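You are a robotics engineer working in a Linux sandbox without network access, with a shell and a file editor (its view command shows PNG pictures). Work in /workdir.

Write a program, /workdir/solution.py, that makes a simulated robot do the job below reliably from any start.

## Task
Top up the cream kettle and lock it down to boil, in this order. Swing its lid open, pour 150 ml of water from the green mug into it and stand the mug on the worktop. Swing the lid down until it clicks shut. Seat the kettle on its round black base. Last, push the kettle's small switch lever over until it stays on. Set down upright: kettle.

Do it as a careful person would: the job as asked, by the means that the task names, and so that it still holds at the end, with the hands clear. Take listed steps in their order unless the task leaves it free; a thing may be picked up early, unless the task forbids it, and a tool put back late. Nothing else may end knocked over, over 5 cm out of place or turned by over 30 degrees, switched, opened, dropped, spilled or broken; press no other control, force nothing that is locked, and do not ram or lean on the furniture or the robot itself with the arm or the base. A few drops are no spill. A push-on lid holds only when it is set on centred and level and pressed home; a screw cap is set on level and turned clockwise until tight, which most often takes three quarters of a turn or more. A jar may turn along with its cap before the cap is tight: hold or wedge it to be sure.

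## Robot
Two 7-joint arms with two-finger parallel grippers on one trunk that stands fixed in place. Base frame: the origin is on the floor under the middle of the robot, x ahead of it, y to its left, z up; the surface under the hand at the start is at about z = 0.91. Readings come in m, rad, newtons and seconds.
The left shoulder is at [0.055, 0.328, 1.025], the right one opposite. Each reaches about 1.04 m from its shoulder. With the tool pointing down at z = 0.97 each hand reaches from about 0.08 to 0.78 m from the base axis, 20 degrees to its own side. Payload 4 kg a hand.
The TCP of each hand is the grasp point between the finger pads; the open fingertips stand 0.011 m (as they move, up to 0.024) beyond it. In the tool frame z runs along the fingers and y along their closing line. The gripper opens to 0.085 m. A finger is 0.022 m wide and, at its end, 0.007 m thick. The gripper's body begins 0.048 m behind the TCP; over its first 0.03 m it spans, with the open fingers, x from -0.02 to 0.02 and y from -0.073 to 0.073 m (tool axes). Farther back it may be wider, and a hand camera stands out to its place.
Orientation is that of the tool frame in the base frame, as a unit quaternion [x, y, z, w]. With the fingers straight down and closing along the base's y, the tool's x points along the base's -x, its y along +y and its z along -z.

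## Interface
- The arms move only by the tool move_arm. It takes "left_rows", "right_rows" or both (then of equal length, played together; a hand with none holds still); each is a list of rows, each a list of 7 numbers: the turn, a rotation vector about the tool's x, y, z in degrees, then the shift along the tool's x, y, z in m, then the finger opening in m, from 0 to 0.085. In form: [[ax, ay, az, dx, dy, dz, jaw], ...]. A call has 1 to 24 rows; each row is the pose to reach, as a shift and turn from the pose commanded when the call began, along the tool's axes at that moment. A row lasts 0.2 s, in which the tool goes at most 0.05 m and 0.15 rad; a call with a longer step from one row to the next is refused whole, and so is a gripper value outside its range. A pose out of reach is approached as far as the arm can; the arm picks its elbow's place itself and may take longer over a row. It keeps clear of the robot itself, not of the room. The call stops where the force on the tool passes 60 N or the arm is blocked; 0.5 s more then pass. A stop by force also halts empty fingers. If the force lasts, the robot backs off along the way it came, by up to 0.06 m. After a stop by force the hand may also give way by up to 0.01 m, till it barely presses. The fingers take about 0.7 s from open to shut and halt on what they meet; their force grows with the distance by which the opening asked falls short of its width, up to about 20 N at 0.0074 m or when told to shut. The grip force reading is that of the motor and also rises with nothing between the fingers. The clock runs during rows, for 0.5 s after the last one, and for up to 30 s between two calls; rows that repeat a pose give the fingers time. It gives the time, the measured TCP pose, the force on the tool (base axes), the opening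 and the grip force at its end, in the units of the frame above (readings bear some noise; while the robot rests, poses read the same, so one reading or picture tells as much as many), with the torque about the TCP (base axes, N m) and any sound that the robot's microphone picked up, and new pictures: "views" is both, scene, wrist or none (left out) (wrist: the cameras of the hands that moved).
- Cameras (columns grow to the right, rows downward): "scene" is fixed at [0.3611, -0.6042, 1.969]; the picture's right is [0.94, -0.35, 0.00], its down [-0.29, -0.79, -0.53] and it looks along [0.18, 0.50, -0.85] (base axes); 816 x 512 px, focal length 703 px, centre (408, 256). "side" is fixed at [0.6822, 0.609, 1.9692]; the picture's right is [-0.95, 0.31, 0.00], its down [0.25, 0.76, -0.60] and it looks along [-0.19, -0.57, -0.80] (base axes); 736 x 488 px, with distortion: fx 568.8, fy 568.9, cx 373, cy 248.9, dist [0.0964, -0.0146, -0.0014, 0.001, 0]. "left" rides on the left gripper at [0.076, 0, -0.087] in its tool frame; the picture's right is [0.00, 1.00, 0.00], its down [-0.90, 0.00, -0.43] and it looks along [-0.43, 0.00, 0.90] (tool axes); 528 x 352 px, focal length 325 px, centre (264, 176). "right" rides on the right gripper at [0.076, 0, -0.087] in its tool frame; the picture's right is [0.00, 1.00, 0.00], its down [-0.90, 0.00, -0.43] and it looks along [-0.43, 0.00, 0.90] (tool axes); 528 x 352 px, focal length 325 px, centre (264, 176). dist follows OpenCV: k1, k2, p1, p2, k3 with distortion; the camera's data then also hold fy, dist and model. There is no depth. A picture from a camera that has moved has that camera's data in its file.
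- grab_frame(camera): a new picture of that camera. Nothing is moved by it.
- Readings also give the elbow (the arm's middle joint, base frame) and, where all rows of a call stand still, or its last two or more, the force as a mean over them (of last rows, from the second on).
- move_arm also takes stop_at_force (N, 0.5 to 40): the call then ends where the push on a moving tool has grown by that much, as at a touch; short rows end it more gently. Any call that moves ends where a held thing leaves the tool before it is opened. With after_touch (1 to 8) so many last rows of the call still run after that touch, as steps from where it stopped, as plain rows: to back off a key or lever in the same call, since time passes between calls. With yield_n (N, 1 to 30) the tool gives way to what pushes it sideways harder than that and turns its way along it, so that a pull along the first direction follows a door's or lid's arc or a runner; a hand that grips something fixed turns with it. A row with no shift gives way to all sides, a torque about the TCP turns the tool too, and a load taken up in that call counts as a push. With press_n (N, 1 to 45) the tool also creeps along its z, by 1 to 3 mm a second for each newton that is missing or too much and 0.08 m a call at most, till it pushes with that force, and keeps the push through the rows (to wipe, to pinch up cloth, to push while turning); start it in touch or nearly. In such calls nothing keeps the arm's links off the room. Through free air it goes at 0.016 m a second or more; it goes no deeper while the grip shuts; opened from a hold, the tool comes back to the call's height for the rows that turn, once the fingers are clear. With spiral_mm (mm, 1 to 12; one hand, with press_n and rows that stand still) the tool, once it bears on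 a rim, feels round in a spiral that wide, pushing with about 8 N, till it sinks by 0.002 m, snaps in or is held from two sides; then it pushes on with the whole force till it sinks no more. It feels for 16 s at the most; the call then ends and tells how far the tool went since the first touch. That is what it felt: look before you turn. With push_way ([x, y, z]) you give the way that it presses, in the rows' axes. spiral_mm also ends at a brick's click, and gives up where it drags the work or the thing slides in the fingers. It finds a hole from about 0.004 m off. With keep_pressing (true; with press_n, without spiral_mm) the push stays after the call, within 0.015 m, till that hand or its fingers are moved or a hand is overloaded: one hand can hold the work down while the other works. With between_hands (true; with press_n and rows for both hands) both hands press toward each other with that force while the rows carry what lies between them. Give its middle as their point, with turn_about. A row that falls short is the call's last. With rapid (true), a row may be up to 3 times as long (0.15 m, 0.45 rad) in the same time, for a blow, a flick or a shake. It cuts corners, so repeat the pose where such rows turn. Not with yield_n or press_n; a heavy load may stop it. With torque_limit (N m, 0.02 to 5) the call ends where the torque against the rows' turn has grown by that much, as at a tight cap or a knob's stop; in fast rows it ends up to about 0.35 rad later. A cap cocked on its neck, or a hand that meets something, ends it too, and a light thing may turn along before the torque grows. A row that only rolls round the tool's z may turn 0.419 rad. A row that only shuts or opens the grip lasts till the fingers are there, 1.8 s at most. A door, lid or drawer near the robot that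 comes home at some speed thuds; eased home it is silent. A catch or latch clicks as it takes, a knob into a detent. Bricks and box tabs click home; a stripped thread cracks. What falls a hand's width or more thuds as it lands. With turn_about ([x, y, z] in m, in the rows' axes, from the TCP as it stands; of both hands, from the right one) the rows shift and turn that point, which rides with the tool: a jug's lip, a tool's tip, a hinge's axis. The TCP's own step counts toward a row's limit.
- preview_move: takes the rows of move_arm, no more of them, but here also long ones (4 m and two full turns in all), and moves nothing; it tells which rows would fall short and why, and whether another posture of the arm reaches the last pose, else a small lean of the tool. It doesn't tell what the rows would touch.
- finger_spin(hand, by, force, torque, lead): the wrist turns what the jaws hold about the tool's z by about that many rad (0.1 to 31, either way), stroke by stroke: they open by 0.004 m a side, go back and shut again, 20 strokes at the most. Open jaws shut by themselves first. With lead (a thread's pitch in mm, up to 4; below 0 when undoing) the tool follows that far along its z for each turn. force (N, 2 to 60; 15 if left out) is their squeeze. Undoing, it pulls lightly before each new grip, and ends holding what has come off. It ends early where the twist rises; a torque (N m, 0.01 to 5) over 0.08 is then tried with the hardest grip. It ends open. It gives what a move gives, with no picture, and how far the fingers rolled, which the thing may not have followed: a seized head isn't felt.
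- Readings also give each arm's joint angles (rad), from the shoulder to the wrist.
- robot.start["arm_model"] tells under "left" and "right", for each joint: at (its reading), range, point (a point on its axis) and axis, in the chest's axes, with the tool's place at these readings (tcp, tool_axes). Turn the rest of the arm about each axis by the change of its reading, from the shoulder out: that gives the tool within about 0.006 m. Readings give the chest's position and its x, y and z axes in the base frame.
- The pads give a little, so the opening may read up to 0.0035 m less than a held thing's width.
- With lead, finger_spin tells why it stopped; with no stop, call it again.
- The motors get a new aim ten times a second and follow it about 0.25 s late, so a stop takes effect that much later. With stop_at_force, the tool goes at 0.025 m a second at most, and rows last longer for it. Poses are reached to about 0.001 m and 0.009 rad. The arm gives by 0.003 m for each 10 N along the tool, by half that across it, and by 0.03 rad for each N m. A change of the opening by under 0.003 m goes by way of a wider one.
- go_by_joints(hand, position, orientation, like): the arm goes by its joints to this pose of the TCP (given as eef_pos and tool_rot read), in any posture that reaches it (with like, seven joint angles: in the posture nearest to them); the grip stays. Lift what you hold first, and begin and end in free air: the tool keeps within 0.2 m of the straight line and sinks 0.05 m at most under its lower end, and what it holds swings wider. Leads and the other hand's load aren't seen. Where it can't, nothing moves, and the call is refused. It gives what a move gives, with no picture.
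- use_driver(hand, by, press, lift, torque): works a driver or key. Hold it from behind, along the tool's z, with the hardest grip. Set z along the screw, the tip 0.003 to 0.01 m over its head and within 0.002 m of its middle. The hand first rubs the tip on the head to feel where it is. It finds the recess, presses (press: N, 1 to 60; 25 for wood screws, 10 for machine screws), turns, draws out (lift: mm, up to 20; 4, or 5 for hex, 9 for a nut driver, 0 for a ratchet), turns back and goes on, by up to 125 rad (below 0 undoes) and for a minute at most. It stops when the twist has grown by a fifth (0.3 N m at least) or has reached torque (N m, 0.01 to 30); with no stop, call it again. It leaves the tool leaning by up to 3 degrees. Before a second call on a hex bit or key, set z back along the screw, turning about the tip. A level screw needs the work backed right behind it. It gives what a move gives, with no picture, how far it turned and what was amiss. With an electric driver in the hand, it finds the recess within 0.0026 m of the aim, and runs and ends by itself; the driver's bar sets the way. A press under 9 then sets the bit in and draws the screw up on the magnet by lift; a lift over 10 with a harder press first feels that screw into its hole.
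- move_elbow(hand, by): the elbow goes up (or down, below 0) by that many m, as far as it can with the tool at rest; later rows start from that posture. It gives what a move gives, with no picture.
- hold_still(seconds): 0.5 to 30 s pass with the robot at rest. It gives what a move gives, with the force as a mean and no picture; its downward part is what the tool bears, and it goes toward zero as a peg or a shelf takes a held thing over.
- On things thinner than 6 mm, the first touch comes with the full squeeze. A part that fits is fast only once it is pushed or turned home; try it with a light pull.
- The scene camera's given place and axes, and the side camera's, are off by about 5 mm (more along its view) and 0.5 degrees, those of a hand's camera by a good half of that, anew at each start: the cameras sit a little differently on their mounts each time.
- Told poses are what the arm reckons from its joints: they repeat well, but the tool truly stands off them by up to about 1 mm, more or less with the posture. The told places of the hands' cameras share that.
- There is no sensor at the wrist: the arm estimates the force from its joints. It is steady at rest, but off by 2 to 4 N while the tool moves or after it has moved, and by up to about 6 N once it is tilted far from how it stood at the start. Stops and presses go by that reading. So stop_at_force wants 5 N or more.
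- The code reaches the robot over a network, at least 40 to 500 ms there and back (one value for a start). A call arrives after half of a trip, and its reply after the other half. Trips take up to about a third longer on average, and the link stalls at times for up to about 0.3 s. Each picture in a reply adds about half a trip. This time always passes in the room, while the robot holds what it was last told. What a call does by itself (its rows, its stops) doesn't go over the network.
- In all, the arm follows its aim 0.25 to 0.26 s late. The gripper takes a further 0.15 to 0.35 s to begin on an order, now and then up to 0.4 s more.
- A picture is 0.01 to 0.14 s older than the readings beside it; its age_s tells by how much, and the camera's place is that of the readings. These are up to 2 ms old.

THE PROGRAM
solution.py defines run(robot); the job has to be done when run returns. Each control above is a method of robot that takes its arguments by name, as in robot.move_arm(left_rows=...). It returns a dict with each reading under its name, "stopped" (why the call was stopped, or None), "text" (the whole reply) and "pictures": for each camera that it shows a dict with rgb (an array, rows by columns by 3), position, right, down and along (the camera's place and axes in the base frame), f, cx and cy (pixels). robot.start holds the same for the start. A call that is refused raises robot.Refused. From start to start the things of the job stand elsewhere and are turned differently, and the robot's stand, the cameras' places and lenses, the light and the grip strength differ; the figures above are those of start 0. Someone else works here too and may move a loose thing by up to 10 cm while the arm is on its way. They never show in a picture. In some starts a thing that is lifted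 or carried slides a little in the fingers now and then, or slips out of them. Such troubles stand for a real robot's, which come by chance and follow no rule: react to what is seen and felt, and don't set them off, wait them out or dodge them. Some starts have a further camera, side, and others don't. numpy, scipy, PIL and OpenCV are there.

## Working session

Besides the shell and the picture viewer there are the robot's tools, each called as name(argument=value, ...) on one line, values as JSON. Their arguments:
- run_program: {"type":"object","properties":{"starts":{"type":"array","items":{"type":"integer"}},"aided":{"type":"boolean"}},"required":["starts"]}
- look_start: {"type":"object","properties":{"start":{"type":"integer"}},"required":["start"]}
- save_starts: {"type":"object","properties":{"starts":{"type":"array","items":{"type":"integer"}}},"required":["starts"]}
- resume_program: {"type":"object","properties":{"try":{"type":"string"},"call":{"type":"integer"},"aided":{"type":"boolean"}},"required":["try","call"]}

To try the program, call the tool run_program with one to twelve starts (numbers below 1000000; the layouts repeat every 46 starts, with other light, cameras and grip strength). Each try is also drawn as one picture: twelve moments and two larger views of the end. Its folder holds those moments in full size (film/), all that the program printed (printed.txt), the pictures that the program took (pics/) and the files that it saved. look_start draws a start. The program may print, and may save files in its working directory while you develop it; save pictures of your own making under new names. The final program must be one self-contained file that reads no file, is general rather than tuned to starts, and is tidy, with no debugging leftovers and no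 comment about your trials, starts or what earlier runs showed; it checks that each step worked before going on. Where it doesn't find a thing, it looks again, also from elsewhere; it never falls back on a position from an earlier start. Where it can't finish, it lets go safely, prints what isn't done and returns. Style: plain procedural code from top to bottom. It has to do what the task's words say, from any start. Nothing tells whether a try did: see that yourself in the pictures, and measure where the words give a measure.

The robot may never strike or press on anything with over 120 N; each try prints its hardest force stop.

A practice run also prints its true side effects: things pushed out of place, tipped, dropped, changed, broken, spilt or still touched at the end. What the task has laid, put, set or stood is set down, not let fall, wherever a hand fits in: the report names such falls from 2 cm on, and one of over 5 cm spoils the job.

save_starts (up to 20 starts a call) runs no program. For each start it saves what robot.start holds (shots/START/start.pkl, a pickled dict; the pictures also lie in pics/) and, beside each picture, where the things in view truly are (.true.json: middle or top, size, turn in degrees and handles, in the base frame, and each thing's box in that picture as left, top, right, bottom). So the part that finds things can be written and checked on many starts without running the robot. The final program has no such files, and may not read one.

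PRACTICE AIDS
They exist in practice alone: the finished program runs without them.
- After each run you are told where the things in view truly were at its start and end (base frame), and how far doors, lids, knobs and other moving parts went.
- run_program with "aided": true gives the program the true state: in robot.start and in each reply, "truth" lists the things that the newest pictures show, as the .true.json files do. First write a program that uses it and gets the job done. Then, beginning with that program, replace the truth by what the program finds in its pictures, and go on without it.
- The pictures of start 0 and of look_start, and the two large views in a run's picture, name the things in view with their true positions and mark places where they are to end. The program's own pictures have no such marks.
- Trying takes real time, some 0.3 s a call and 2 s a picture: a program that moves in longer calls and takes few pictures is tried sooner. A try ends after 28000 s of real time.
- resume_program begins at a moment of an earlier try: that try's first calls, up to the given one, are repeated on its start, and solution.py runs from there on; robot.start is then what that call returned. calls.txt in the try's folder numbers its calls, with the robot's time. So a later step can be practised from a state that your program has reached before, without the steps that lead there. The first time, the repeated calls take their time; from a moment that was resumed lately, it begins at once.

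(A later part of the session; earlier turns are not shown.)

```bash
cd /workdir; sed -n 520,1040p solution.py
```

```text
        _, length, way = heapq.heappop(queue)
        if way[-1] in reached:
            continue
        checks += 1
        a, b = stops[way[-2:][0]], stops[way[-1]]
        if not clear(np.linspace(a, b, int(np.abs(b - a).max() / 0.04) + 2)).all():
            continue
        if way[-1] == 1:
            return list(stops[way[1:]])
        reached.add(way[-1])
        lengths = length + 0.25 + np.abs(stops - b).max(1) + 0.1 * np.linalg.norm(stops - b, axis=1)
        for stop in set(range(len(stops))) - reached:
            heapq.heappush(queue, (lengths[stop] + to_goal[stop], lengths[stop], way + [stop]))
    return None


# ---------------------------------------------------------------- moving

def note(bot, reply):
    """Keep the readings of a reply."""
    for hand in HANDS:
        bot.joints[hand] = np.array(reply[hand + "_joint angles"])
        bot.tool[hand] = make_pose(reply[hand + "_eef_pos"], Rotation.from_quat(reply[hand + "_tool_rot"]).as_rotvec())
        bot.width[hand] = reply[hand + "_gripper_width"]
        bot.force[hand] = np.array(reply.get(hand + "_mean force", reply[hand + "_ft_force"]))
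    bot.clicks += "click" in str(reply.get("heard", ""))
    return reply


def play(bot, hand, poses, jaw=None, **options):
    """Send one row for each pose; gives the reason if the hand did not get to the last one."""
    if jaw is not None:
        bot.jaw[hand] = jaw
    for first in range(0, len(poses), 24):
        chunk = np.array(poses[first:first + 24])
        moves = np.linalg.inv(bot.aim[hand]) @ chunk
        rows = np.column_stack([Rotation.from_matrix(moves[:, :3, :3]).as_rotvec(degrees=True), place(moves),
                                np.full(len(moves), bot.jaw[hand])])
        reply = note(bot, bot.robot.move_arm(**{hand + "_rows": rows.tolist()}, **options))
        if reply["stopped"] or "out of reach" in reply["text"]:
            bot.aim[hand] = bot.tool[hand]
            return reply["stopped"] or "out of reach"
        bot.aim[hand] = chunk[-1]
    return None


def glide(bot, hand, poses, jaw=None, speed=0.15, spin=0.6):
    """Move the tool in straight legs through the poses, at the speed (m/s) and spin (rad/s)."""
    reason = play(bot, hand, in_steps([bot.aim[hand], *poses], 0.2 * speed, 0.2 * spin), jaw)
    if reason:
        raise Setback(f"the {hand} hand was stopped: {reason}")


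def feel(bot, hand, poses, force, speed=0.025):
    """Move slowly through the poses; tells whether a push of that force ended the move."""
    return bool(play(bot, hand, in_steps([bot.aim[hand], *poses], 0.2 * speed, 0.04), stop_at_force=force))


def set_jaw(bot, hand, jaw):
    play(bot, hand, [bot.aim[hand]], jaw)


def pause(bot, seconds):
    note(bot, bot.robot.hold_still(seconds=seconds))


def swing(bot, hand, goal):
    """Go straight to the joint angles, in parts that keep the tool near a line; tells whether the arm got there."""
    start = bot.joints[hand]
    tools = forward(bot.arm[hand], np.linspace(start, goal, 15))[0]
    ends = place(tools[[0, -1]])
    short = np.abs(goal - start).max() < 0.3
    if short or (distance_to(rod(ends[0], ends[1] + 1e-6, 0), place(tools)).max() < 0.14
                 and place(tools)[:, 2].min() > ends[:, 2].min() - 0.03):
        try:
            reply = note(bot, bot.robot.go_by_joints(
                hand=hand, position=ends[1].tolist(), like=goal.tolist(),
                orientation=Rotation.from_matrix(tools[-1, :3, :3]).as_quat().tolist()))
        except bot.robot.Refused:
            if short:
                return False
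        else:
            bot.aim[hand] = bot.tool[hand] if reply["stopped"] else tools[-1]
            if reply["stopped"]:
                raise Setback(f"the {hand} arm was stopped: {reply['stopped']}")
            return np.abs(goal - bot.joints[hand]).max() < 0.3
    return swing(bot, hand, (start + goal) / 2) and swing(bot, hand, goal)


def travel(bot, hand, goal):
    """Bring the empty arm to the joint angles through free air."""
    for margin in (0.04, 0.03, 0.025):
        route = joint_route(bot, hand, goal, margin)
        if route and all(swing(bot, hand, stop) for stop in route):
            pause(bot, 0.6)
            return
        play(bot, hand, in_steps([bot.aim[hand], raised(bot.aim[hand], 0.04)], 0.02, 1))
    raise Setback(f"the {hand} arm found no free way")


def rest(bot, hand):
    if np.abs(bot.joints[hand] - bot.rest[hand]).max() > 0.3:
        travel(bot, hand, bot.rest[hand])


def looking_at(target, course, pitch, distance, roll=0.0):
    """The tool pose whose camera looks at the target along a course, pitched down, from a distance."""
    pose = tool_pose(target, course, pitch - np.cos(roll) * np.arccos(CAMERA_ALONG[2]), roll)
    return pose @ make_pose(-CAMERA_AT - distance * CAMERA_ALONG)


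def resting_joints(bot, hand):
    """A posture out of the other arm's way, from which the hand's camera sees the worktop before the robot."""
    side = 1 if hand == "right" else -1
    plans = [new_plan([looking_at([0.6, -0.06 * side, WORKTOP_Z], np.radians(course) * side, np.radians(pitch), 0.72)],
                      abs(course - 60) / 20 + abs(pitch - 48) / 10) for course in (50, 60) for pitch in (48, 54)]
    return cheapest(rate(bot, hand, plans, surroundings(bot, hand), JAW_OPEN)).joints


def wake(robot):
    """The program's state: what the robot reads, what it was told, and what it has found."""
    bot = SimpleNamespace(robot=robot, arm={hand: read_arm(robot.start, hand) for hand in HANDS}, joints={}, tool={},
                          width={}, force={}, clicks=0, things={}, lid=0.0, lever=0.0, mugful=None, poured=0.0,
                          presses=0, plan=None, planned={}, cameras=list(robot.start["pictures"]), casts={})
    note(bot, robot.start)
    bot.aim = dict(bot.tool)
    bot.jaw = {hand: min(JAW_OPEN, bot.width[hand]) for hand in HANDS}
    bot.rest = {hand: resting_joints(bot, hand) for hand in HANDS}
    return bot


# ---------------------------------------------------------------- what things look like
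# A thing is drawn as convex parts, each a tint and a cloud of corners.

def lathe(*profile):
    """Corners of a round part, from its radii and heights."""
    return np.vstack([radius * heading(degrees_range(0, 350, 10)) + height * UP for radius, height in profile])


def box(low, high):
    return np.array(list(itertools.product(*zip(low, high))))


def tubes(tint, line, radius):
    ball = lathe(*radius * heading(degrees_range(-90, 90, 30))[:, :2])[::3]
    return [(tint, np.vstack([a + ball, b + ball])) for a, b in zip(line[:-1], line[1:])]


def moved(pose, parts):
    return [(tint, apply(pose, corners)) for tint, corners in parts]


def lever_pose(kettle, lever):
    return kettle @ make_pose(turn=UP * LEVER_BEARING) @ turn_about(LEVER_PIVOT, LEFT * lever)


@functools.cache
def drawings(lid, lever):
    """The parts of each thing in its own frame, the round ones first."""
    rim = lathe((0.06, KETTLE_RIM_Z))
    cover = np.maximum(lathe((0.0595, 0.197), (0.0595, 0.2), (0.04, 0.206), (0.01, 0.209)), [-0.04, -1, 0])
    paddle = LEVER_PADDLE + box((-0.018, -0.012, -0.006), (0.01, 0.012, 0))
    ear = 0.032 * heading(degrees_range(-90, 90, 30))[:, [0, 2, 1]] + [0.0395, 0, 0.054]
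    return {"kitchen": [("bright", box((0, -1.5, 0), (0.62, 0, 0))), ("dark", SINK)],
            "mug": [("green", lathe((0.036, 0), (0.04, MUG_HEIGHT))), ("light", lathe(MUG_RIM)),
                    *tubes("green", ear, 0.0055)],
            "mill": [("brown", lathe((0.028, 0), (0.017, 0.12))), ("brown", lathe((0.02, 0.125), (0.02, 0.165)))],
            "kettle": [("dark", lathe((KETTLE_RADIUS, 0), (KETTLE_RADIUS, 0.013))),
                       ("cream", lathe((0.0765, 0.013), (0.06, 0.19))),
                       ("dark", rim), ("dark", np.vstack([rim[15:22], [-0.077, 0, 0.194]])),
                       *tubes("dark", KETTLE_HANDLE, 0.0115), ("dark", apply(lever_pose(np.eye(4), lever), paddle)),
                       ("dark", apply(lid_pose(np.eye(4), lid), cover))],
            "base": [("dark", lathe((BASE_RADIUS, 0), (BASE_RADIUS, BASE_RIM_Z)))]}


def blinds(bot, **things):
    """The parts of the robot, of the kitchen and of the things given, as far as they may hide something."""
    microwave = [("blind", box((0.09, 0.08, 0), (0.5, 0.55, 0.21)))]
    parts = moved(bot.things["kitchen"], microwave) if "kitchen" in bot.things else []
    for name, pose in things.items():
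        parts += [("blind", corners) for _, corners in moved(pose, drawings(bot.lid, bot.lever)[name])]
    for hand in HANDS:
        _, (points,), _ = forward(bot.arm[hand], bot.joints[hand])
        half, tip = bot.width[hand] / 2, fingertip(max(bot.width[hand], 0))
        pad = box((-0.013, half - 0.002, tip - 0.04), (0.013, half + 0.012, tip + 0.002))
        links = np.vstack([box((-0.017, half - 0.002, tip - 0.045), (0.017, half + 0.028, tip - 0.035)),
                           box((-0.021, 0, -0.09), (0.021, 0.068, -0.08))])
        fingers = [("blind", corners * [1, side, 1]) for corners in (pad, links) for side in (-1, 1)]
        camera = ("blind", box((0.03, -0.025, -0.17), (0.1, 0.025, -0.088)))
        parts += moved(bot.tool[hand], [*fingers, camera, ("blind", lathe((0.04, -0.08), (0.055, -0.3)))])
        parts += tubes("blind", points[[1, 3, 5]], 0.06)
    return parts


# ---------------------------------------------------------------- edges in pictures

def take_view(bot, camera):
    """A new picture without colour cast or distortion, and the camera's pose (x right, y down, z along)."""
    shot = bot.robot.grab_frame(camera=camera)["pictures"][camera]
    lens = np.array([[shot["f"], 0, shot["cx"] - 0.5], [0, shot.get("fy", shot["f"]), shot["cy"] - 0.5], [0, 0, 1]])
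    rgb = cv2.undistort(np.float32(shot["rgb"]), lens, np.array(shot.get("dist", [0.0] * 5)))
    rgb = cv2.GaussianBlur(rgb, (0, 0), 0.7)
    grey = rgb.mean(2, keepdims=True)
    cast = bot.casts.setdefault(camera, np.median((rgb / (grey + 1))[grey[..., 0] >= np.median(grey)], axis=0))
    pose = pose_along(shot["position"], shot["along"], np.array(shot["right"]))
    return SimpleNamespace(rgb=rgb / cast, lens=lens, pose=pose,
                           doubt=HAND_CAMERA_DOUBT if camera in HANDS else FIXED_CAMERA_DOUBT)


def depth_of(view, points):
    return (points - place(view.pose)) @ axis(view.pose, 2)


def project(view, points):
    rays = (points - place(view.pose)) @ view.pose[:3, :3] @ view.lens.T
    return np.float32(rays[..., :2] / np.maximum(rays[..., 2:], 1e-4))


def colours_at(view, points):
    """The colours at rows of points; outside the picture they are not numbers."""
    return cv2.remap(view.rgb, project(view, points), None, cv2.INTER_LINEAR, borderValue=[np.nan] * 3)


def numbers_at(view, canvas, points):
    return cv2.remap(canvas, project(view, points), None, cv2.INTER_NEAREST, borderValue=1)


def outline(view, things, hiding=(), faint=False):
    """The edges that the things' parts would show: points, directions across them, tints, and the things' numbers."""
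    eye, canvas = place(view.pose), np.zeros(view.rgb.shape[:2], np.uint8)
    parts = [(owner, *part) for owner, parts in enumerate([*things, hiding]) for part in parts]
    parts.sort(key=lambda part: -np.linalg.norm(part[2].mean(0) - eye) - (part[1] == "bright"))
    rows = [np.zeros((0, 8))]
    for number, (owner, tint, corners) in enumerate(parts, 2):
        corners = corners[depth_of(view, corners) > 0.03]
        if len(corners) > 2:
            loop = corners[cv2.convexHull(project(view, corners), returnPoints=False)[:, 0]]
            cv2.fillConvexPoly(canvas, np.int32(8 * project(view, loop)), number, shift=3)
            sides = np.roll(loop, -1, 0) - loop
            ends = np.cumsum(np.linalg.norm(sides, axis=1))
            stations = np.arange(0.002, ends[-1] * (tint != "blind"), 0.02 if ends[-1] > 1 else 0.004)
            side = np.searchsorted(ends, stations)
            points = loop[side] + sides[side] + unit(sides[side]) * (stations - ends[side])[:, None]
            rows.append(np.column_stack([points, unit(np.cross(sides[side], points - eye)),
                                         np.tile([number, owner], (len(side), 1))]))
    points, across, (numbers, owners) = np.vstack(rows)[:, :3], np.vstack(rows)[:, 3:6], np.vstack(rows)[:, 6:].T
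    grain = depth_of(view, points) / view.lens[0, 0]
    tints = np.array([TINTS[tint] for tint in ("light", "blind", *(part[1] for part in parts))])
    inner, outer = (numbers_at(view, canvas, np.array([[eye, *(points + side * grain[:, None] * across)]]))[0, 1:]
                    for side in (-0.6, 1.3))
    steps = tints[inner] - tints[outer]
    shown = (inner == numbers) & (np.abs(steps).sum(1) > 0) & ((steps != TINTS["cream"]).any(1) | faint)
    return SimpleNamespace(points=points[shown], across=across[shown], tints=steps[shown], grain=grain[shown],
                           owners=owners[shown].astype(int), canvas=canvas)


def find_edges(view, edges, reach):
    """How far off each point of an outline the picture's edge lies, and how plainly it shows (0 to 1)."""
    if not len(edges.points):
        return np.zeros((2, 0))
    offsets, gap = np.linspace(-reach, reach, 33), np.maximum(1.5 * edges.grain, reach / 16)[:, None]
    inner, outer = (colours_at(view, edges.points[:, None] + (offsets + side * gap)[..., None] * edges.across[:, None])
                    for side in (-1, 1))
    light = np.nan_to_num(np.maximum(inner, outer).mean(2)).max(1, keepdims=True) + 10
    contrast = np.nan_to_num(((inner - outer) * edges.tints[:, None]).sum(2)) / light
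    best = (contrast * (1 - 0.3 * (offsets / reach) ** 2)).argmax(1)
    return offsets[best], np.clip(4 * contrast[np.arange(len(best)), best] - 0.5, 0, 1) * (best % 32 > 0)


def evidence(views, parts, others, reach):
    """The number of points of the parts' outlines that have an edge near them, less those that have none."""
    outlines = [(view, outline(view, [parts], others)) for view in views]
    return sum((2 * find_edges(view, edges, reach)[1] - 1)[edges.owners == 0].sum() for view, edges in outlines)


def adjusted(pose, change):
    """The pose shifted by the first three numbers and turned on the spot by the last three."""
    return make_pose(change[:3]) @ turn_about(place(pose), change[3:]) @ pose


def edge_rates(edges, centre):
    """How fast each point of an outline moves across it, for three shifts and three turns about a centre."""
    return np.hstack([edges.across, np.cross(edges.points - centre, edges.across)])


def fit(views, poses, parts, doubts, hiding=(), reaches=(0.018, 0.009, 0.005, 0.003)):
    """Move things and cameras, within their doubts, till the outlines lie on the pictures' edges.

    Gives the things' poses, the views, and for each thing how many points of its outline fit and do not fit.
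    """
    count, doubts = len(poses), np.concatenate([*doubts, *(view.doubt for view in views)])
    changes = np.zeros((count + len(views), 6))
    for reach in reaches:
        things = [moved(adjusted(*pair), drawing) for *pair, drawing in zip(poses, changes, parts)]
        found = []
        for number, view in enumerate(views, count):
            view = changed(view, pose=adjusted(view.pose, changes[number]))
            edges = outline(view, things, hiding)
            rates = np.zeros((len(edges.points), *changes.shape))
            rates[np.arange(len(rates)), edges.owners] = edge_rates(edges, place(np.array(poses))[edges.owners])
            rates[:, number] = -edge_rates(edges, place(view.pose))
            found.append([rates.reshape(-1, changes.size), *find_edges(view, edges, reach), edges.grain, edges.owners])
        rates, offsets, plain, grain, owners = map(np.concatenate, zip(*found))
        wanted, misses, noise = offsets + rates @ changes.ravel(), 0 * offsets, np.hypot(0.0005, 0.4 * grain)
        for leeway in reach * np.array([1, 0.5, 0.3, 0.2, 0.1]):
            weighted = (rates * doubts).T * plain / (3 * noise) ** 2 / (1 + (misses / (leeway + noise)) ** 2) ** 2
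            changes = doubts * np.linalg.solve(weighted @ (rates * doubts) + np.eye(len(doubts)), weighted @ wanted)
            misses, changes = wanted - rates @ changes, changes.reshape(-1, 6)
    fitting = plain * (np.abs(misses) < 0.001 + 2 * noise)
    return ([adjusted(*pair) for pair in zip(poses, changes)],
            [changed(view, pose=adjusted(view.pose, change)) for view, change in zip(views, changes[count:])],
            np.column_stack([np.bincount(owners, share, count) for share in (fitting, 1 - fitting)]))


def best_turned(views, pose, parts, hiding, reach, least_gain=0):
    """The pose, turned on the spot to where the parts' outlines show best, if that gains enough."""
    poses = [pose @ make_pose(turn=UP * turn) for turn in degrees_range(0, 350, 10)]
    scores = [evidence(views, moved(turned, parts), hiding, reach) for turned in poses]
    return poses[np.argmax(scores)] if max(scores) > scores[0] + least_gain else pose


def search(bot, views, name, others):
    """The pose on the worktop's level at which a thing's outline shows best, beside the other things."""
    parts, hiding = drawings(bot.lid, bot.lever)[name], blinds(bot, **others)
    middle = standing(0.3, 0.3) if name == "kitchen" else standing(0.6, -0.05)
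    spots = place(middle) + np.mgrid[-0.45:0.45:0.008, -0.5:0.5:0.008, 0:1].reshape(3, -1).T
    scores = np.zeros(len(spots))
    for view in views:
        edges = outline(view, [moved(middle, parts[:ROUND_PARTS[name]])], faint=True)
        eye, hidden = place(view.pose), outline(view, [], hiding).canvas
        some = slice(0, None, len(edges.points) // 60 + 1)
        if len(edges.points):
            turns = (bearing(spots - eye) - bearing(place(middle) - eye)) * (name != "kitchen")
            turns = np.swapaxes(Rotation.from_rotvec(UP * turns[:, None]).as_matrix(), 1, 2)
            sides = [spots[:, None] + (edges.points - place(middle) + side * edges.across)[some] @ turns
                     for side in (-0.007, 0.007)]
            inner, outer = (colours_at(view, points) for points in sides)
            contrast = ((inner - outer) * edges.tints[some]).sum(2) / (np.maximum(inner, outer).sum(2) / 3 + 10)
            shown = numbers_at(view, hidden, sides[0]) == 0
            scores += (np.nan_to_num(np.clip(contrast, -0.3, 0.7) - 0.1) * shown).mean(1)
    pose = make_pose(spots[scores.argmax()])
    return best_turned(views, pose, parts, hiding, 0.009) if len(parts) > ROUND_PARTS[name] else pose


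# ---------------------------------------------------------------- finding things

def off_base(things):
    return np.linalg.norm((place(things["kettle"]) - place(things["base"]))[:2])


def refit(bot, views, things, carried):
    """Fit the things at once and tell how the lid stands; gives the poses of those that the pictures bear out."""
    names, parts, hiding = list(things), drawings(bot.lid, bot.lever), blinds(bot)
    doubts = {name: ROUND_DOUBT if name in ("base", "mill") else STANDING_DOUBT for name in names}
    doubts.update(dict.fromkeys(carried.keys() & doubts, CARRIED_DOUBT))
    if {"kettle", "base"} <= things.keys() - carried and off_base(things) < 2 * BASE_RADIUS:
        doubts["kettle"] = LOOSE_DOUBT
    poses, views, counts = fit(views, list(things.values()), [parts[name] for name in names], doubts.values(), hiding)
    if "kettle" in names and counts[names.index("kettle"), 0] > 80:
        *body, lid = moved(poses[names.index("kettle")], drawings(LID_OPEN, bot.lever)["kettle"])
        bot.lid = LID_OPEN * (evidence(views, [lid], body + hiding, 0.005) + 10 * np.sign(bot.lid - 0.1) > 0)
    seen = {name: pose for name, pose, (good, bad) in zip(names, poses, counts)
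            if good > 1.5 * bad + (-10 if name in bot.things else 20)}
    if "mug" in seen.keys() - carried:
        mug = seen.pop("mug")
        seen["mug"] = best_turned(views, mug, parts["mug"], blinds(bot, **seen), 0.006, 12)
    return seen


def observe(bot, **carried):
    """Take pictures, and find again what is no longer where it was; gives the poses, also of what is carried."""
    views = [take_view(bot, camera) for camera in bot.cameras]
    if "kitchen" not in bot.things:
        bot.things = refit(bot, views, {"kitchen": search(bot, views, "kitchen", {})}, carried)
    known = {name: pose for name, pose in {**bot.things, **carried}.items() if name != "kitchen"}
    seen = known and refit(bot, views, known, carried)
    lost = [name for name in LOOSE_THINGS if name not in {**carried, **seen}]
    for name in lost:
        bot.things.pop(name, None)
        seen[name] = search(bot, views, name, {**carried, **seen})
    if lost:
        seen = refit(bot, views, seen, carried)
    bot.things.update({name: pose for name, pose in seen.items() if name not in carried})
    return seen


def missing(bot):
    return [name for name in ("kitchen", "kettle", "mug", "base") if name not in bot.things]


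def survey(bot):
    """Find the things of the job, and look from other places for those that do not show."""
    observe(bot)
    for x, y in itertools.product((0.45, 0.7), (0.2, -0.25)):
        if missing(bot):
            with contextlib.suppress(Setback):
                begin(bot, best_plan(bot, plan_view, [x, y, WORKTOP_Z], 0.55), "worktop")
            observe(bot)
    if missing(bot):
        raise Setback("no " + " and no ".join(missing(bot)) + " is in sight")


def look(bot, name, **carried):
    """Make sure that the thing named is there, and that nothing has been moved since the step was planned."""
    seen = observe(bot, **carried)
    if name not in seen:
        raise Setback(f"the {name} is no longer in sight")
    for thing in seen.keys() & bot.planned.keys() - carried.keys():
        distance, angle = gap_between(bot.planned[thing], seen[thing])
        if distance > 0.025 or thing == name and angle > 0.25:
            raise Setback(f"the {thing} is not where it was")
    return seen


def gauge(bot, hand, mug):
    """The pose of the mug in the fingers, near the one given, and how many millilitres it holds."""
    views, doubt = [changed(take_view(bot, hand), doubt=np.zeros(6))], LOOSE_DOUBT[:5] + [0]
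    rim, water = [("rim", lathe(MUG_RIM))], [("water", lathe((MUG_BORE, 0)))]
    fits = [fit(views, [raised(mug, -sunk)], [rim], [doubt], (), (0.012, 0.008, 0.004, 0.002, 0.001))
            for sunk in (0, 0.012)]
    (mug,), _, ((good, _),) = max(fits, key=lambda result: result[2][0, 0])
    if good < 15:
        raise Setback("the mug's rim does not show between the fingers")
    levels = [make_pose(apply(mug, UP * level)) for level in np.arange(MUG_FLOOR_Z, 0.085, 0.002)]
    surface = max(levels, key=lambda pose: evidence(views, moved(pose, water), (), 0.0012))
    blue = views[0].rgb[..., 2]
    glints = ndimage.binary_dilation(blue > 1.1 * ndimage.grey_opening(blue, 7), iterations=3)
    views[0].rgb[glints] = np.nan
    (surface,), _, _ = fit(views, [surface], [water], [LEVEL_DOUBT], (), (0.003, 0.002, 0.001))
    level = place(np.linalg.inv(mug) @ surface)[2]
    return mug, 1e6 * np.pi * MUG_BORE ** 2 * (level - MUG_FLOOR_Z)


def flat_grid(reach):
    """A level square of points, a millimetre apart."""
    x, y = np.mgrid[-reach:reach + 1, -reach:reach + 1] / 1000
    return np.stack([x, y, 0 * x], -1)


def lamp_is_lit(bot, hand):
    """Whether the hand's camera shows a bright dot on the lever's paddle, with dark all round it."""
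    paddle = apply(lever_pose(bot.things["kettle"], LEVER_ON), LEVER_PADDLE + flat_grid(20))
    blue = np.nan_to_num(colours_at(take_view(bot, hand), paddle)[..., 2])
    ring = np.abs(np.linalg.norm(flat_grid(7), axis=-1) - 0.0065) < 0.0007
    return (blue > 1.5 * ndimage.maximum_filter(blue, footprint=ring, mode="constant", cval=255) + 30).any()


# ---------------------------------------------------------------- ways to do each step
# A grip is a tool pose in the frame of the thing that is gripped. Each planner gives the plans that one hand
# can carry out; a path begins with a far and a near place to look from, followed by the grip.

def new_plan(path, cost=0.0, **details):
    return SimpleNamespace(path=path, cost=cost, **details)


def cheapest(plans):
    return min(plans, key=lambda plan: plan.cost, default=new_plan([], np.inf))


def supposing(bot, **things):
    """The state as it would be if the things named stood as given, or were gone."""
    return changed(bot, things={name: pose for name, pose in {**bot.things, **things}.items() if pose is not None})


def best_plan(bot, planner, *arguments, **things):
    """The cheapest plan of either hand, the other one resting, if the things named stood as given."""
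    state, plans = supposing(bot, **things), []
    for hand in HANDS:
        plans += planner(changed(state, joints={**bot.rest, hand: bot.joints[hand]}), hand, *arguments)
    return cheapest(plans)


def way_in(pose, distance):
    return [raised(backed(pose, distance + 0.03), 0.06), backed(pose, distance), pose]


def rooms_along(poses, balls, solids):
    return room_for(solids, apply(np.array([poses[0], *in_steps(poses, 0.03, 0.2)]), balls[:, :3]), balls[:, 3])


def passage_cost(poses, balls, solids, room=0.012):
    """What it costs to move a thing through the poses, keeping that much room unless it has less to begin with."""
    rooms = rooms_along(poses, balls, solids)
    spare = rooms.min() - min(room, rooms[0] - 0.004)
    return 2 * np.exp(-spare / 0.02) if spare > 0 else np.inf


def plan_view(bot, hand, target, distance):
    """Hold the hand's camera over a point."""
    plans = [new_plan([looking_at(target, course, np.radians(pitch), distance)], abs(pitch - 75) / 30)
             for course in degrees_range(0, 330, 30) for pitch in (55, 75)]
    return rate(bot, hand, plans, surroundings(bot, hand), JAW_OPEN)


def plan_lid(bot, hand, first, last):
    """Swing the lid by its knob, which pivots between the finger pads, from one angle to the other."""
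    kettle, angles = bot.things["kettle"], np.linspace(first, last, 13)
    plans = []
    for course, shut, opened in itertools.product(degrees_range(0, 330, 30), (64, 90, 116), (64, 90, 116)):
        pitches = np.radians(np.interp(angles, [0, LID_OPEN], [shut, opened]))
        arc = [lid_pose(kettle, angle) @ backed(tool_pose(KNOB, course, pitch), 0.0155)
               for angle, pitch in zip(angles, pitches)]
        path = way_in(arc[0], 0.05) + arc[1:-1] + way_in(arc[-1], 0.05)[::-1]
        plans.append(new_plan(path, 0.3 * abs(np.sin(course))))
    return rate(bot, hand, plans, surroundings(bot, hand, "kettle"), 0.045, kettle_solids(kettle, LID_OPEN))


def plan_slide(bot, hand, goal):
    """Slide and turn the kettle on the worktop by the top of its handle, or draw it nearer by its knob."""
    kettle = bot.things["kettle"]
    shift, short_way = place(goal) - place(kettle), wrap(yaw_of(goal) - yaw_of(kettle))
    pitches = (30, 50) if bot.lid else (55, 80, 105)
    grips = [(make_pose([0.092, 0, 0.181], AHEAD * np.radians(lean)) @ tool_pose(0 * UP, np.pi, np.radians(pitch), roll),
              abs(lean) / 80 + abs(pitch - 80) / 100)
             for pitch, lean, roll in itertools.product(pitches, (-40, -20, 0, 20, 40), (0, np.pi))]
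    if not bot.lid and abs(short_way) < 0.3 and shift @ axis(kettle, 0) < 0:
        grips += [(backed(tool_pose(KNOB, course, np.radians(pitch)), 0.0165), 3.0)
                  for course in degrees_range(-60, 60, 30) for pitch in (50, 64)]
    plans = []
    for turn in short_way + 2 * np.pi * np.array([-1, 0, 1]):
        if abs(turn) < np.radians(220):
```

```bash
cd /workdir; sed -n 1040,1591p solution.py
```

```text
        if abs(turn) < np.radians(220):
            way = np.array([make_pose(place(kettle) + share * shift, UP * (yaw_of(kettle) + share * turn))
                            for share in np.linspace(0, 1, 11)])
            passage = passage_cost(way, kettle_balls(), things_solids(bot, "kettle"))
            plans += [new_plan([*way_in(kettle @ grip, 0.06), *way[1:-1] @ grip, *way_in(goal @ grip, 0.06)[::-1]],
                               cost + passage, thing="kettle", goal=goal) for grip, cost in grips]
    return rate(bot, hand, plans, surroundings(bot, hand, "kettle"), 0.05)


def mug_grip(course, pitch):
    return tool_pose([0, 0, np.interp(pitch, np.radians([20, 50]), [0.060, 0.074])], course, pitch)


@functools.cache
def courses_past_handle(pitch):
    """The courses along which the open hand can go round the mug's body."""
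    return [course for course in degrees_range(-180, 165, 15)
            if rooms_along([backed(mug_grip(course, pitch), back) for back in (0, 0.02, 0.04, 0.06)],
                           hand_balls(JAW_OPEN), mug_solids(np.eye(4))[1:]).min() > 0.005]


def plan_mug_shift(bot, hand, goal):
    """Stand the mug elsewhere, lifting it no higher than it must."""
    mug, in_the_way, plans = bot.things["mug"], things_solids(bot, "mug"), []
    cost, lift = min((number + passage_cost([raised(mug, lift), raised(goal, lift)], mug_balls(), in_the_way), lift)
                     for number, lift in enumerate((0.015, 0.045)))
    for pitch in np.radians([35, 50, 65, 80]):
        for course in courses_past_handle(pitch):
            grip = mug_grip(course, pitch)
            up, down = ([*way_in(pose @ grip, 0.07), raised(pose @ grip, lift)] for pose in (mug, goal))
            plans.append(new_plan(up + down[::-1], cost, thing="mug", grip=grip, lift=lift, goal=goal))
    return rate(bot, hand, plans, surroundings(bot, hand, "mug"), JAW_OPEN)


def pouring_pose(kettle, direction, lip_bearing, tilt):
    """The mug tipped in a direction over the lip that lies at a bearing from its handle.

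    Both its lip and its foot stay low over the kettle's mouth, since a slow trickle runs down its outside.
    """
    tilts = np.radians([0, 25, 45, 60, 72])
    ahead = np.interp(tilt, tilts, [0.010, 0.014, 0.019, 0.017, 0.019])
    foot = np.interp(tilt, tilts, [0.030, 0.018, 0.007, 0.008, 0.009])
    lip = apply(kettle, UP * (KETTLE_RIM_Z + foot + MUG_HEIGHT * np.cos(tilt))) + ahead * heading(direction)
    return (make_pose(lip, UP * direction) @ make_pose(turn=LEFT * tilt)
            @ make_pose([-MUG_RADIUS, 0, -MUG_HEIGHT], -UP * lip_bearing))


def plan_pour(bot, hand):
    """Take the mug round its body from the side and tip it into the open kettle, between the fingers."""
    mug, kettle = bot.things["mug"], bot.things["kettle"]
    solids = surroundings(bot, hand, "mug", "kettle") + kettle_solids(kettle, LID_OPEN)
    picks, tips, plans = [], [], []
    for course in courses_past_handle(POUR_PITCH):
        grip = mug_grip(course, POUR_PITCH)
        picks.append(new_plan(way_in(mug @ grip, 0.07) + [raised(mug @ grip, MUG_LIFT)], course=course, grip=grip))
    picks = rate(bot, hand, picks, solids, JAW_OPEN)
    for side, aside in itertools.product(degrees_range(-45, 45, 15), degrees_range(-30, 30, 10)) if picks else ():
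        direction = yaw_of(kettle) + side / 2 + aside
        path = [pouring_pose(kettle, direction, side, tilt) @ mug_grip(0, POUR_PITCH)
                for tilt in np.radians([80, 60, 45, 25, 0])]
        tips.append(new_plan(path, direction=direction, side=side))
    for pick, tip in itertools.product(picks, rate(bot, hand, tips, solids, JAW_OPEN, load=MUG_LOAD)):
        lip = pick.course + tip.side
        if abs(wrap(lip)) > np.radians(69):
            plans.append(changed(pick, path=pick.path + tip.path[::-1], direction=tip.direction, lip=lip,
                                 cost=pick.cost + tip.cost + 0.3 * abs(wrap(tip.direction - lip - yaw_of(mug)))))
    in_the_way = things_solids(bot, "mug", "kettle") + lid_solids(kettle, LID_OPEN)
    plans = [changed(plan, cost=passage_cost(plan.path[3:] @ np.linalg.inv(plan.grip), mug_balls(), in_the_way))
             for plan in sorted(plans, key=lambda plan: plan.cost)[:60]]
    return rate(bot, hand, plans, solids, JAW_OPEN, load=MUG_LOAD)


def plan_press(bot, hand):
    """Push the lever's paddle down with the tips of the shut fingers."""
    kettle = bot.things["kettle"]
    lever = lever_pose(kettle, 0)
    plans = []
    for aside, pitch in itertools.product(degrees_range(-90, 90, 30), np.radians([35, 50, 65])):
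        tip = tool_pose(LEVER_PADDLE, np.pi + aside, pitch)
        touch = lever @ tip @ make_pose([0.011, 0, -fingertip(0)])
        near = raised(backed(touch, 0.03), 0.015)
        path = [raised(backed(near, 0.05), 0.05), near, raised(touch, 0.012), touch]
        if rooms_along(path, palm_balls(0), kettle_solids(kettle, 0)).min() > 0.012:
            plans.append(new_plan(path, 0.2 * abs(aside) + abs(pitch - np.radians(50))))
    return rate(bot, hand, plans, surroundings(bot, hand, "kettle", "base"), 0, kettle_solids(kettle, 0))


def hook_grip(side, roll):
    """Both fingers through the handle, to be spread; rolled, they bear against the handle's top and the body."""
    rise = HOOK_RISE * roll / HOOK_ROLL
    return make_pose([0.091, 0.005 * side, 0.110 + rise], LEFT * roll) @ pose_along(0 * UP, side * LEFT, AHEAD)


def seat_pose(bot, yaw):
    return standing(*place(bot.things["base"])[:2], yaw, BASE_SEAT_Z)


def lever_costs(bot):
    """For each way that the kettle may face on its base, how hard the lever is to reach."""
    return {yaw: best_plan(bot, plan_press, kettle=seat_pose(bot, yaw), mug=None).cost
            for yaw in degrees_range(0, 340, 20)}


def carrying_way(bot, yaw, height):
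    """The kettle's way onto its base at a height over the worktop, straight or bowed round what stands near."""
    kettle, seat, in_the_way = bot.things["kettle"], seat_pose(bot, yaw), things_solids(bot, "kettle", "base")
    seated_body = np.array([[0, 0, 0.025, 0.086], [0, 0, 0.155, 0.078]])
    room = min(0.012, rooms_along([seat], seated_body, things_solids(bot, "kettle", "base", "mug"))[0])
    shift, turn = place(seat) - place(kettle), wrap(yaw - yaw_of(kettle))
    ways = []
    for bow in (0, 0.2, -0.2):
        middle = place(kettle) + 0.6 * shift + bow * np.cross(UP, shift)
        stations = [standing(*at[:2], yaw_of(kettle) + share * turn, height)
                    for at, share in ((place(kettle), 0), (middle, 0.6), (place(seat), 1))]
        stations = np.array([*stations, seat])
        passage = passage_cost(stations, kettle_balls(), in_the_way, room)
        ways.append(new_plan(stations, abs(bow) + 4 * height + passage))
        if ways[0].cost < 4 * height + 0.2:
            break
    return cheapest(ways)


def plan_carry(bot, hand, levers):
    """Carry the kettle by its handle to the base, and turn it so that the lever can be reached there."""
    kettle, plans = bot.things["kettle"], []
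    for yaw, height in itertools.product(levers, (0.08, 0.125)):
        if np.isfinite(levers[yaw]) and abs(wrap(yaw - yaw_of(kettle))) < np.radians(150):
            way = carrying_way(bot, yaw, height)
            for side in (-1, 1):
                ends = (way_in(pose @ hook_grip(side, 0), 0.06) for pose in (kettle, way.path[-1]))
                grip = hook_grip(side, HOOK_ROLL)
                path = [*next(ends), *way.path @ grip, *next(ends)[::-1]]
                plans.append(new_plan(path, way.cost + 0.5 * levers[yaw], grip=grip, side=side, yaw=yaw))
    return rate(bot, hand, plans, surroundings(bot, hand, "kettle"), 0.06, load=KETTLE_LOAD,
                swivels=ELBOW_SWIVELS + LEVEL_ELBOW_SWIVELS)


# ---------------------------------------------------------------- where to put things

def free_spots(bot, name, wished, turn, count):
    """The poses nearest to the wished x, y and yaw at which the kettle or the mug stands free on the worktop."""
    balls, border = (kettle_balls(), 0.11) if name == "kettle" else (mug_balls(), 0.07)
    solids, corner = things_solids(bot, name), np.linalg.inv(bot.things["kitchen"])
    shifts = np.arange(-6, 7) * 0.055
    changes = np.array(list(itertools.product(shifts, shifts, {0, -turn, turn})))
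    spots = []
    for change in sorted(changes, key=lambda change: np.linalg.norm(change * [1, 1, 0.2])):
        spot = standing(*(wished + change))
        depth, across, _ = apply(corner, place(spot))
        if depth > border and SINK[0, 1] + border < across < -border and rooms_along([spot], balls, solids)[0] > 0.03:
            spots.append(spot)
        if len(spots) == count:
            break
    return spots


def first_good(options, good):
    """The first option that costs less than good, which grows as the search goes on; else the cheapest."""
    seen = []
    for option in options:
        seen.append(option)
        if cheapest(seen).cost < good + 0.1 * len(seen):
            break
    return cheapest(seen)


def filling_places(bot, levers, count):
    """Places for the kettle, its present one first, each with the cost of filling it there and carrying it off."""
    for number, kettle in enumerate([bot.things["kettle"], *free_spots(bot, "kettle", HANDY_KETTLE, 0.26, count)]):
        cost = best_plan(bot, plan_pour, kettle=kettle).cost + (number > 0)
        if np.isfinite(cost):
            cost += best_plan(bot, plan_lid, 0, LID_OPEN, kettle=kettle).cost
            cost += 0.4 * min(best_plan(bot, plan_carry, levers, kettle=kettle).cost, 5)
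        yield new_plan([], cost, goal=kettle)


def mug_shifts(bot, levers):
    """Ways to stand the mug where it is easier to pour from, each with the cost of the filling that follows."""
    for spot in free_spots(bot, "mug", HANDY_MUG, 0.4, 30):
        plan = best_plan(bot, plan_mug_shift, spot)
        if plan.cost < 5:
            filling = first_good(filling_places(supposing(bot, mug=spot), levers, 4), 6)
            yield changed(plan, cost=0.3 * plan.cost + 0.7 + filling.cost)


def slides_toward(bot, goal):
    """The slide that brings the kettle to the goal, then those from whose end a second one does."""
    yield best_plan(bot, plan_slide, goal)
    for spot in free_spots(bot, "kettle", TURNING_PLACE, 0, 6):
        for turn in degrees_range(0, 330, 30):
            stop = standing(*place(spot)[:2], yaw_of(bot.things["kettle"]) + turn)
            plan = best_plan(bot, plan_slide, stop)
            if np.isfinite(plan.cost):
                yield changed(plan, cost=plan.cost + min(best_plan(bot, plan_slide, goal, kettle=stop).cost, 8))


def slide_toward(bot, goal):
    """The next slide on the kettle's way to the goal, or None."""
    if goal is bot.things["kettle"]:
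        return None
    slide = first_good(slides_toward(bot, goal), 3.5)
    return slide if np.isfinite(slide.cost) else None


def move_before_filling(bot):
    """The next move of the mug or the kettle that the filling calls for, or None."""
    levers = lever_costs(bot)
    filling = first_good(filling_places(bot, levers, 12), 6)
    if filling.cost > 7:
        shift = first_good(mug_shifts(bot, levers), 7.5)
        if shift.cost < filling.cost:
            return shift
    return slide_toward(bot, filling.goal)


def carrying_places(bot, levers):
    """Places for the kettle, each with the cost of sliding it there and carrying it to its base."""
    spots = [free_spots(bot, "kettle", wished, 0.4, 15) for wished in (HANDY_KETTLE, BEFORE_FAR_BASE)]
    for spot in itertools.chain(*zip(*spots)):
        cost = best_plan(bot, plan_carry, levers, kettle=spot, mug=None).cost
        if np.isfinite(cost):
            hindrance = min(best_plan(bot, plan_carry, levers, kettle=spot).cost - cost, 2)
            yield new_plan([], cost + 0.4 * (hindrance + min(best_plan(bot, plan_slide, spot).cost, 10)), goal=spot)


def place_to_carry_from(bot, levers):
    """Where the kettle should stand to be carried to its base: where it is, unless a slide makes it easier."""
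    unhindered = best_plan(bot, plan_carry, levers, mug=None).cost
    if unhindered > 4 and off_base(bot.things) > BASE_RADIUS:
        other = first_good(carrying_places(changed(bot, lid=0.0), levers), 3.6)
        if other.cost < unhindered - 0.3:
            return other.goal
    return bot.things["kettle"]


def shifts_for_carrying(bot, levers, kettle):
    """Shifts of the mug, each with the cost of carrying the kettle to its base afterwards."""
    mug = bot.things["mug"]
    for spot in free_spots(supposing(bot, kettle=kettle), "mug", (*place(mug)[:2], yaw_of(mug)), 0, 120)[3::3]:
        cost = best_plan(bot, plan_carry, levers, kettle=kettle, mug=spot).cost
        if np.isfinite(cost):
            shift = best_plan(bot, plan_mug_shift, spot)
            yield changed(shift, cost=cost + 0.4 * shift.cost)


def shift_before_carrying(bot, levers):
    """The shift of the mug that the carrying calls for, or None."""
    kettle = place_to_carry_from(bot, levers)
    hindered, unhindered = (best_plan(bot, plan_carry, levers, kettle=kettle, mug=mug).cost
                            for mug in (bot.things["mug"], None))
    if hindered > max(4, unhindered + 1):
        shift = first_good(shifts_for_carrying(bot, levers, kettle), unhindered + 0.9)
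        if shift.cost < hindered:
            return shift
    return None


# ---------------------------------------------------------------- taking hold and letting go

def begin(bot, plan, name):
    """Bring a plan's hand to the first pose of its path."""
    if not np.isfinite(plan.cost):
        raise Setback(f"neither hand can get at the {name}")
    bot.planned = dict(bot.things)
    rest(bot, other_hand(plan.hand))
    set_jaw(bot, plan.hand, plan.jaw)
    travel(bot, plan.hand, plan.joints)


def reach(bot, plan, name):
    """Bring the hand to a plan's grip, looking on the way; gives the path, moved along with the thing."""
    begin(bot, plan, name)
    for stop in (1, 2):
        path = look(bot, name)[name] @ np.linalg.inv(bot.planned[name]) @ plan.path
        bot.plan = plan
        if feel(bot, plan.hand, [path[stop]], 12):
            raise Setback(f"the hand met something on its way to the {name}")
    return path


def check_hold(bot, part, width):
    if abs(bot.width[bot.plan.hand] - width) > 0.005:
        raise Setback(f"the {part} is not between the fingers")


def pinch(bot, part, width):
    set_jaw(bot, bot.plan.hand, 0)
    check_hold(bot, part, width)


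def held(bot):
    """The pose of the thing that is being carried."""
    return bot.tool[bot.plan.hand] @ np.linalg.inv(bot.plan.grip)


def let_go(bot):
    """Free the fingers of the hand that is at work, and draw it back."""
    plan, bot.plan = bot.plan, None
    if plan:
        set_jaw(bot, plan.hand, plan.jaw)
        glide(bot, plan.hand, way_in(bot.aim[plan.hand], 0.06)[1::-1], speed=0.08)


def stand_back(bot):
    let_go(bot)
    for hand in HANDS:
        rest(bot, hand)


# ---------------------------------------------------------------- the mug

def take_mug(bot, plan):
    """Grip the mug and, while it still stands, learn how far off the hand's camera sees it; gives the water in it."""
    reach(bot, plan, "mug")
    pinch(bot, "mug", 2 * MUG_RADIUS)
    seen, water = gauge(bot, plan.hand, held(bot))
    mug = bot.things["mug"] = standing(*apply(seen, MUG_HEIGHT * UP)[:2], yaw_of(seen))
    plan.bias, plan.grip = np.linalg.inv(seen) @ mug, np.linalg.inv(mug) @ bot.tool[plan.hand]
    return water


def check_mug(bot):
    """See how the mug sits in the fingers by now; gives the water in it."""
    plan = bot.plan
    seen, water = gauge(bot, plan.hand, held(bot) @ np.linalg.inv(plan.bias))
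    plan.grip = np.linalg.inv(seen @ plan.bias) @ bot.tool[plan.hand]
    return water


def carry_mug(bot, goal):
    """Move the mug to the goal, starting and ending gently."""
    hand, grip = bot.plan.hand, bot.plan.grip
    check_hold(bot, "mug", 2 * MUG_RADIUS)
    steps = in_steps([bot.aim[hand] @ np.linalg.inv(grip), goal], 0.001, 0.006)
    shares = np.linspace(0, 1, len(steps) // 12 + 4)[1:]
    eased = (len(steps) - 1) * np.sin(shares * np.pi / 2) ** 2
    glide(bot, hand, [steps[round(number)] @ grip for number in eased], speed=0.24, spin=0.72)


def stand_mug(bot, spot):
    """Lower the mug until it stands at the spot, however it now sits in the fingers."""
    plan = bot.plan
    carry_mug(bot, raised(spot, 0.02))
    with contextlib.suppress(Setback):
        check_mug(bot)
    if not feel(bot, plan.hand, [raised(spot, 0.004) @ plan.grip], 8):
        feel(bot, plan.hand, [raised(spot, -0.003) @ plan.grip], 6, speed=0.006)
    bot.things["mug"] = spot


def shift_mug(bot, plan):
    take_mug(bot, plan)
    spot = bot.things["mug"]
    try:
        carry_mug(bot, raised(spot, plan.lift))
        check_mug(bot)
        carry_mug(bot, raised(plan.goal, plan.lift))
        spot = plan.goal
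    finally:
        stand_mug(bot, spot)


def tilt_that_keeps(water):
    """The tilt at which so many millilitres stay in the mug."""
    return np.radians(np.interp(water, [0, 25, 57, 86, 117, 177, 200, 320], [81, 74, 69, 64, 59, 50, 46, 15]))


def tip_mug(bot, water, keep):
    """Tip the mug over the kettle in one even pour, till it keeps about so much of its water, and right it."""
    plan = bot.plan
    brim, last = tilt_that_keeps(water), tilt_that_keeps(keep) + POUR_LEAD
    steady = min(brim + 0.14, last)
    rows = np.cumsum([0, 2, brim / 0.08, 5, (last - steady) / 0.032 + 0.1, 3, (last - 0.3) / 0.135, 3, 2])
    tilts = np.interp(np.arange(1, rows[-1] + 1), rows, [0, 0.06, brim - 0.175, steady, last, last, 0.3, 0.05, 0])
    poses = [pouring_pose(bot.things["kettle"], plan.direction, plan.lip, tilt) @ plan.grip for tilt in tilts]
    for part in np.split(poses, [int(rows[2])]):
        if play(bot, plan.hand, part):
            raise Setback("the pouring was stopped")


def pour(bot):
    plan = best_plan(bot, plan_pour)
    if plan.cost > 5.5 and rearrange(bot, move_before_filling(bot)):
        return
    readings = [take_mug(bot, plan)]
    spot = bot.things["mug"]
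    try:
        carry_mug(bot, raised(spot, MUG_LIFT))
        for over_kettle in (False, True, True, True, False):
            pause(bot, 1.5)
            readings.append(check_mug(bot))
            if bot.mugful:
                bot.poured = bot.mugful - readings[-1]
            if bot.poured > WANTED_ML - SPARE_ML:
                break
            look(bot, "kettle", mug=held(bot))
            if not bot.lid:
                raise Setback("the lid does not stand open")
            carry_mug(bot, pouring_pose(bot.things["kettle"], plan.direction, plan.lip, 0))
            if over_kettle:
                bot.mugful = bot.mugful or np.median(readings)
                tip_mug(bot, bot.mugful - bot.poured, bot.mugful - WANTED_ML)
    finally:
        carry_mug(bot, raised(spot, MUG_LIFT))
        stand_mug(bot, spot)


# ---------------------------------------------------------------- the kettle

def slide_kettle(bot, plan):
    path = reach(bot, plan, "kettle")
    pinch(bot, "kettle", HANDLE_WIDTH)
    drift = np.linspace(place(path[2]) - place(plan.path[2]), 0 * UP, len(path) - 4)
    way = np.array(path[2:-2])
    way[:, :3, 3] = place(np.array(plan.path[2:-2])) + drift
    glide(bot, plan.hand, way[1:], speed=0.05, spin=0.4)
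    bot.things["kettle"] = plan.goal


def rearrange(bot, move):
    """Make the move, if there is one; tells whether there was."""
    if move:
        (slide_kettle if move.thing == "kettle" else shift_mug)(bot, move)
    return bool(move)


def swing_lid(bot, angle):
    plan = best_plan(bot, plan_lid, bot.lid, angle)
    path = reach(bot, plan, "kettle")
    pinch(bot, "lid's knob", KNOB_WIDTH)
    glide(bot, plan.hand, path[3:-3], speed=0.05, spin=0.5)
    feel(bot, plan.hand, [path[-3]], 12, speed=0.01)
    check_hold(bot, "lid's knob", KNOB_WIDTH)
    bot.lid = LID_OPEN * (angle > 0)
    if bot.lid:
        bot.clicks = 0


def open_lid(bot):
    if not rearrange(bot, move_before_filling(bot)):
        swing_lid(bot, LID_OPEN + LID_OVERRUN)


def shut_lid(bot):
    """Swing the lid down once the mug has its last place; a lid that is down without a click is raised again."""
    if not bot.lid:
        swing_lid(bot, LID_OPEN + LID_OVERRUN)
    elif not rearrange(bot, shift_before_carrying(bot, lever_costs(bot))):
        swing_lid(bot, -LID_OVERRUN)


def hooking_poses(kettle, side):
    """The tool's poses from the slack fingers in the handle to those that just bear the kettle."""
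    return [kettle @ hook_grip(side, roll) for roll in np.linspace(0, HOOK_ROLL, 5)]


def steer_kettle(bot):
    """Bring the hanging kettle over the middle of the base, and down to just over its rim."""
    hand, expected = bot.plan.hand, held(bot)
    kettle = look(bot, "base", kettle=expected).get("kettle", expected)
    shift = place(bot.things["base"]) + HOVER_Z * UP - place(kettle)
    glide(bot, hand, [make_pose(shift * [1, 1, 0]) @ bot.aim[hand], make_pose(shift) @ bot.aim[hand]], speed=0.03)


def carry_kettle(bot, plan):
    """Hook the kettle and set it on its base; after a setback it is taken back to where it stood."""
    path = reach(bot, plan, "kettle")
    hand, spot, way_back = plan.hand, bot.things["kettle"], []
    set_jaw(bot, hand, JAW_OPEN)
    unladen = bot.force[hand][2]
    try:
        glide(bot, hand, [*hooking_poses(spot, plan.side), path[3]], speed=0.025, spin=0.15)
        way_back = [path[3]]
        if unladen - bot.force[hand][2] < 6:
            raise Setback("the kettle does not hang on the fingers")
        look(bot, "base", kettle=held(bot))
        for station in plan.path[4:6]:
            glide(bot, hand, [station], speed=0.07, spin=0.3)
            way_back.insert(0, station)
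        steer_kettle(bot)
        spot, way_back = standing(*place(bot.aim[hand] @ np.linalg.inv(plan.grip))[:2], plan.yaw, BASE_SEAT_Z), []
    finally:
        glide(bot, hand, way_back, speed=0.07, spin=0.3)
        glide(bot, hand, hooking_poses(spot, plan.side)[::-1], speed=0.015, spin=0.15)
        bot.things["kettle"] = spot


def seat_kettle(bot):
    levers = lever_costs(bot)
    if rearrange(bot, slide_toward(bot, place_to_carry_from(bot, levers))):
        return
    plan = best_plan(bot, plan_carry, levers)
    if np.isfinite(plan.cost) or not rearrange(bot, shift_before_carrying(bot, levers)):
        carry_kettle(bot, plan)
        bot.presses = 0


def switch_on(bot):
    plan = best_plan(bot, plan_press)
    path = reach(bot, plan, "kettle")
    feel(bot, plan.hand, [raised(path[3], -0.016)], 12, speed=0.01)
    glide(bot, plan.hand, path[2::-1], speed=0.06)
    bot.plan = None
    set_jaw(bot, plan.hand, 0.045)
    bot.lever = LEVER_ON * lamp_is_lit(bot, plan.hand)
    bot.presses += 1


# ---------------------------------------------------------------- the job

def off_seat(bot):
    """How far the kettle's foot is, at the most, from where it belongs on the base."""
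    kettle, foot = bot.things["kettle"], lathe((KETTLE_RADIUS, 0))
    return np.linalg.norm(apply(kettle, foot) - apply(seat_pose(bot, yaw_of(kettle)), foot), axis=1).max()


def is_seated(bot):
    return off_base(bot.things) < 0.011 and off_seat(bot) < 0.02


def steps_left(bot):
    """The parts of the job that are not done, in their order."""
    filled = bot.poured > WANTED_ML - SPARE_ML
    steps = [("open the lid", open_lid, filled or bot.lid),
             ("pour the water", pour, filled),
             ("shut the lid", shut_lid, filled and not bot.lid and bot.clicks),
             ("seat the kettle", seat_kettle, bot.lever or not missing(bot) and is_seated(bot) and bot.presses < 2),
             ("switch it on", switch_on, bot.lever)]
    return {words: step for words, step, done in steps if not done}


def run(robot):
    bot = wake(robot)
    tries = collections.Counter()
    while TRIES not in tries.values():
        words = "find the things"
        try:
            stand_back(bot)
            survey(bot)
            if not steps_left(bot):
                break
            words, step = next(iter(steps_left(bot).items()))
            step(bot)
        except (Setback, robot.Refused) as trouble:
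            print(f"Could not {words}: {trouble}")
        tries[words] += 1
    with contextlib.suppress(Setback, robot.Refused):
        stand_back(bot)
    if steps_left(bot):
        print("Not done:", ", ".join(steps_left(bot)))
    else:
        print(f"Done, with {bot.poured:.0f} ml poured.")
```

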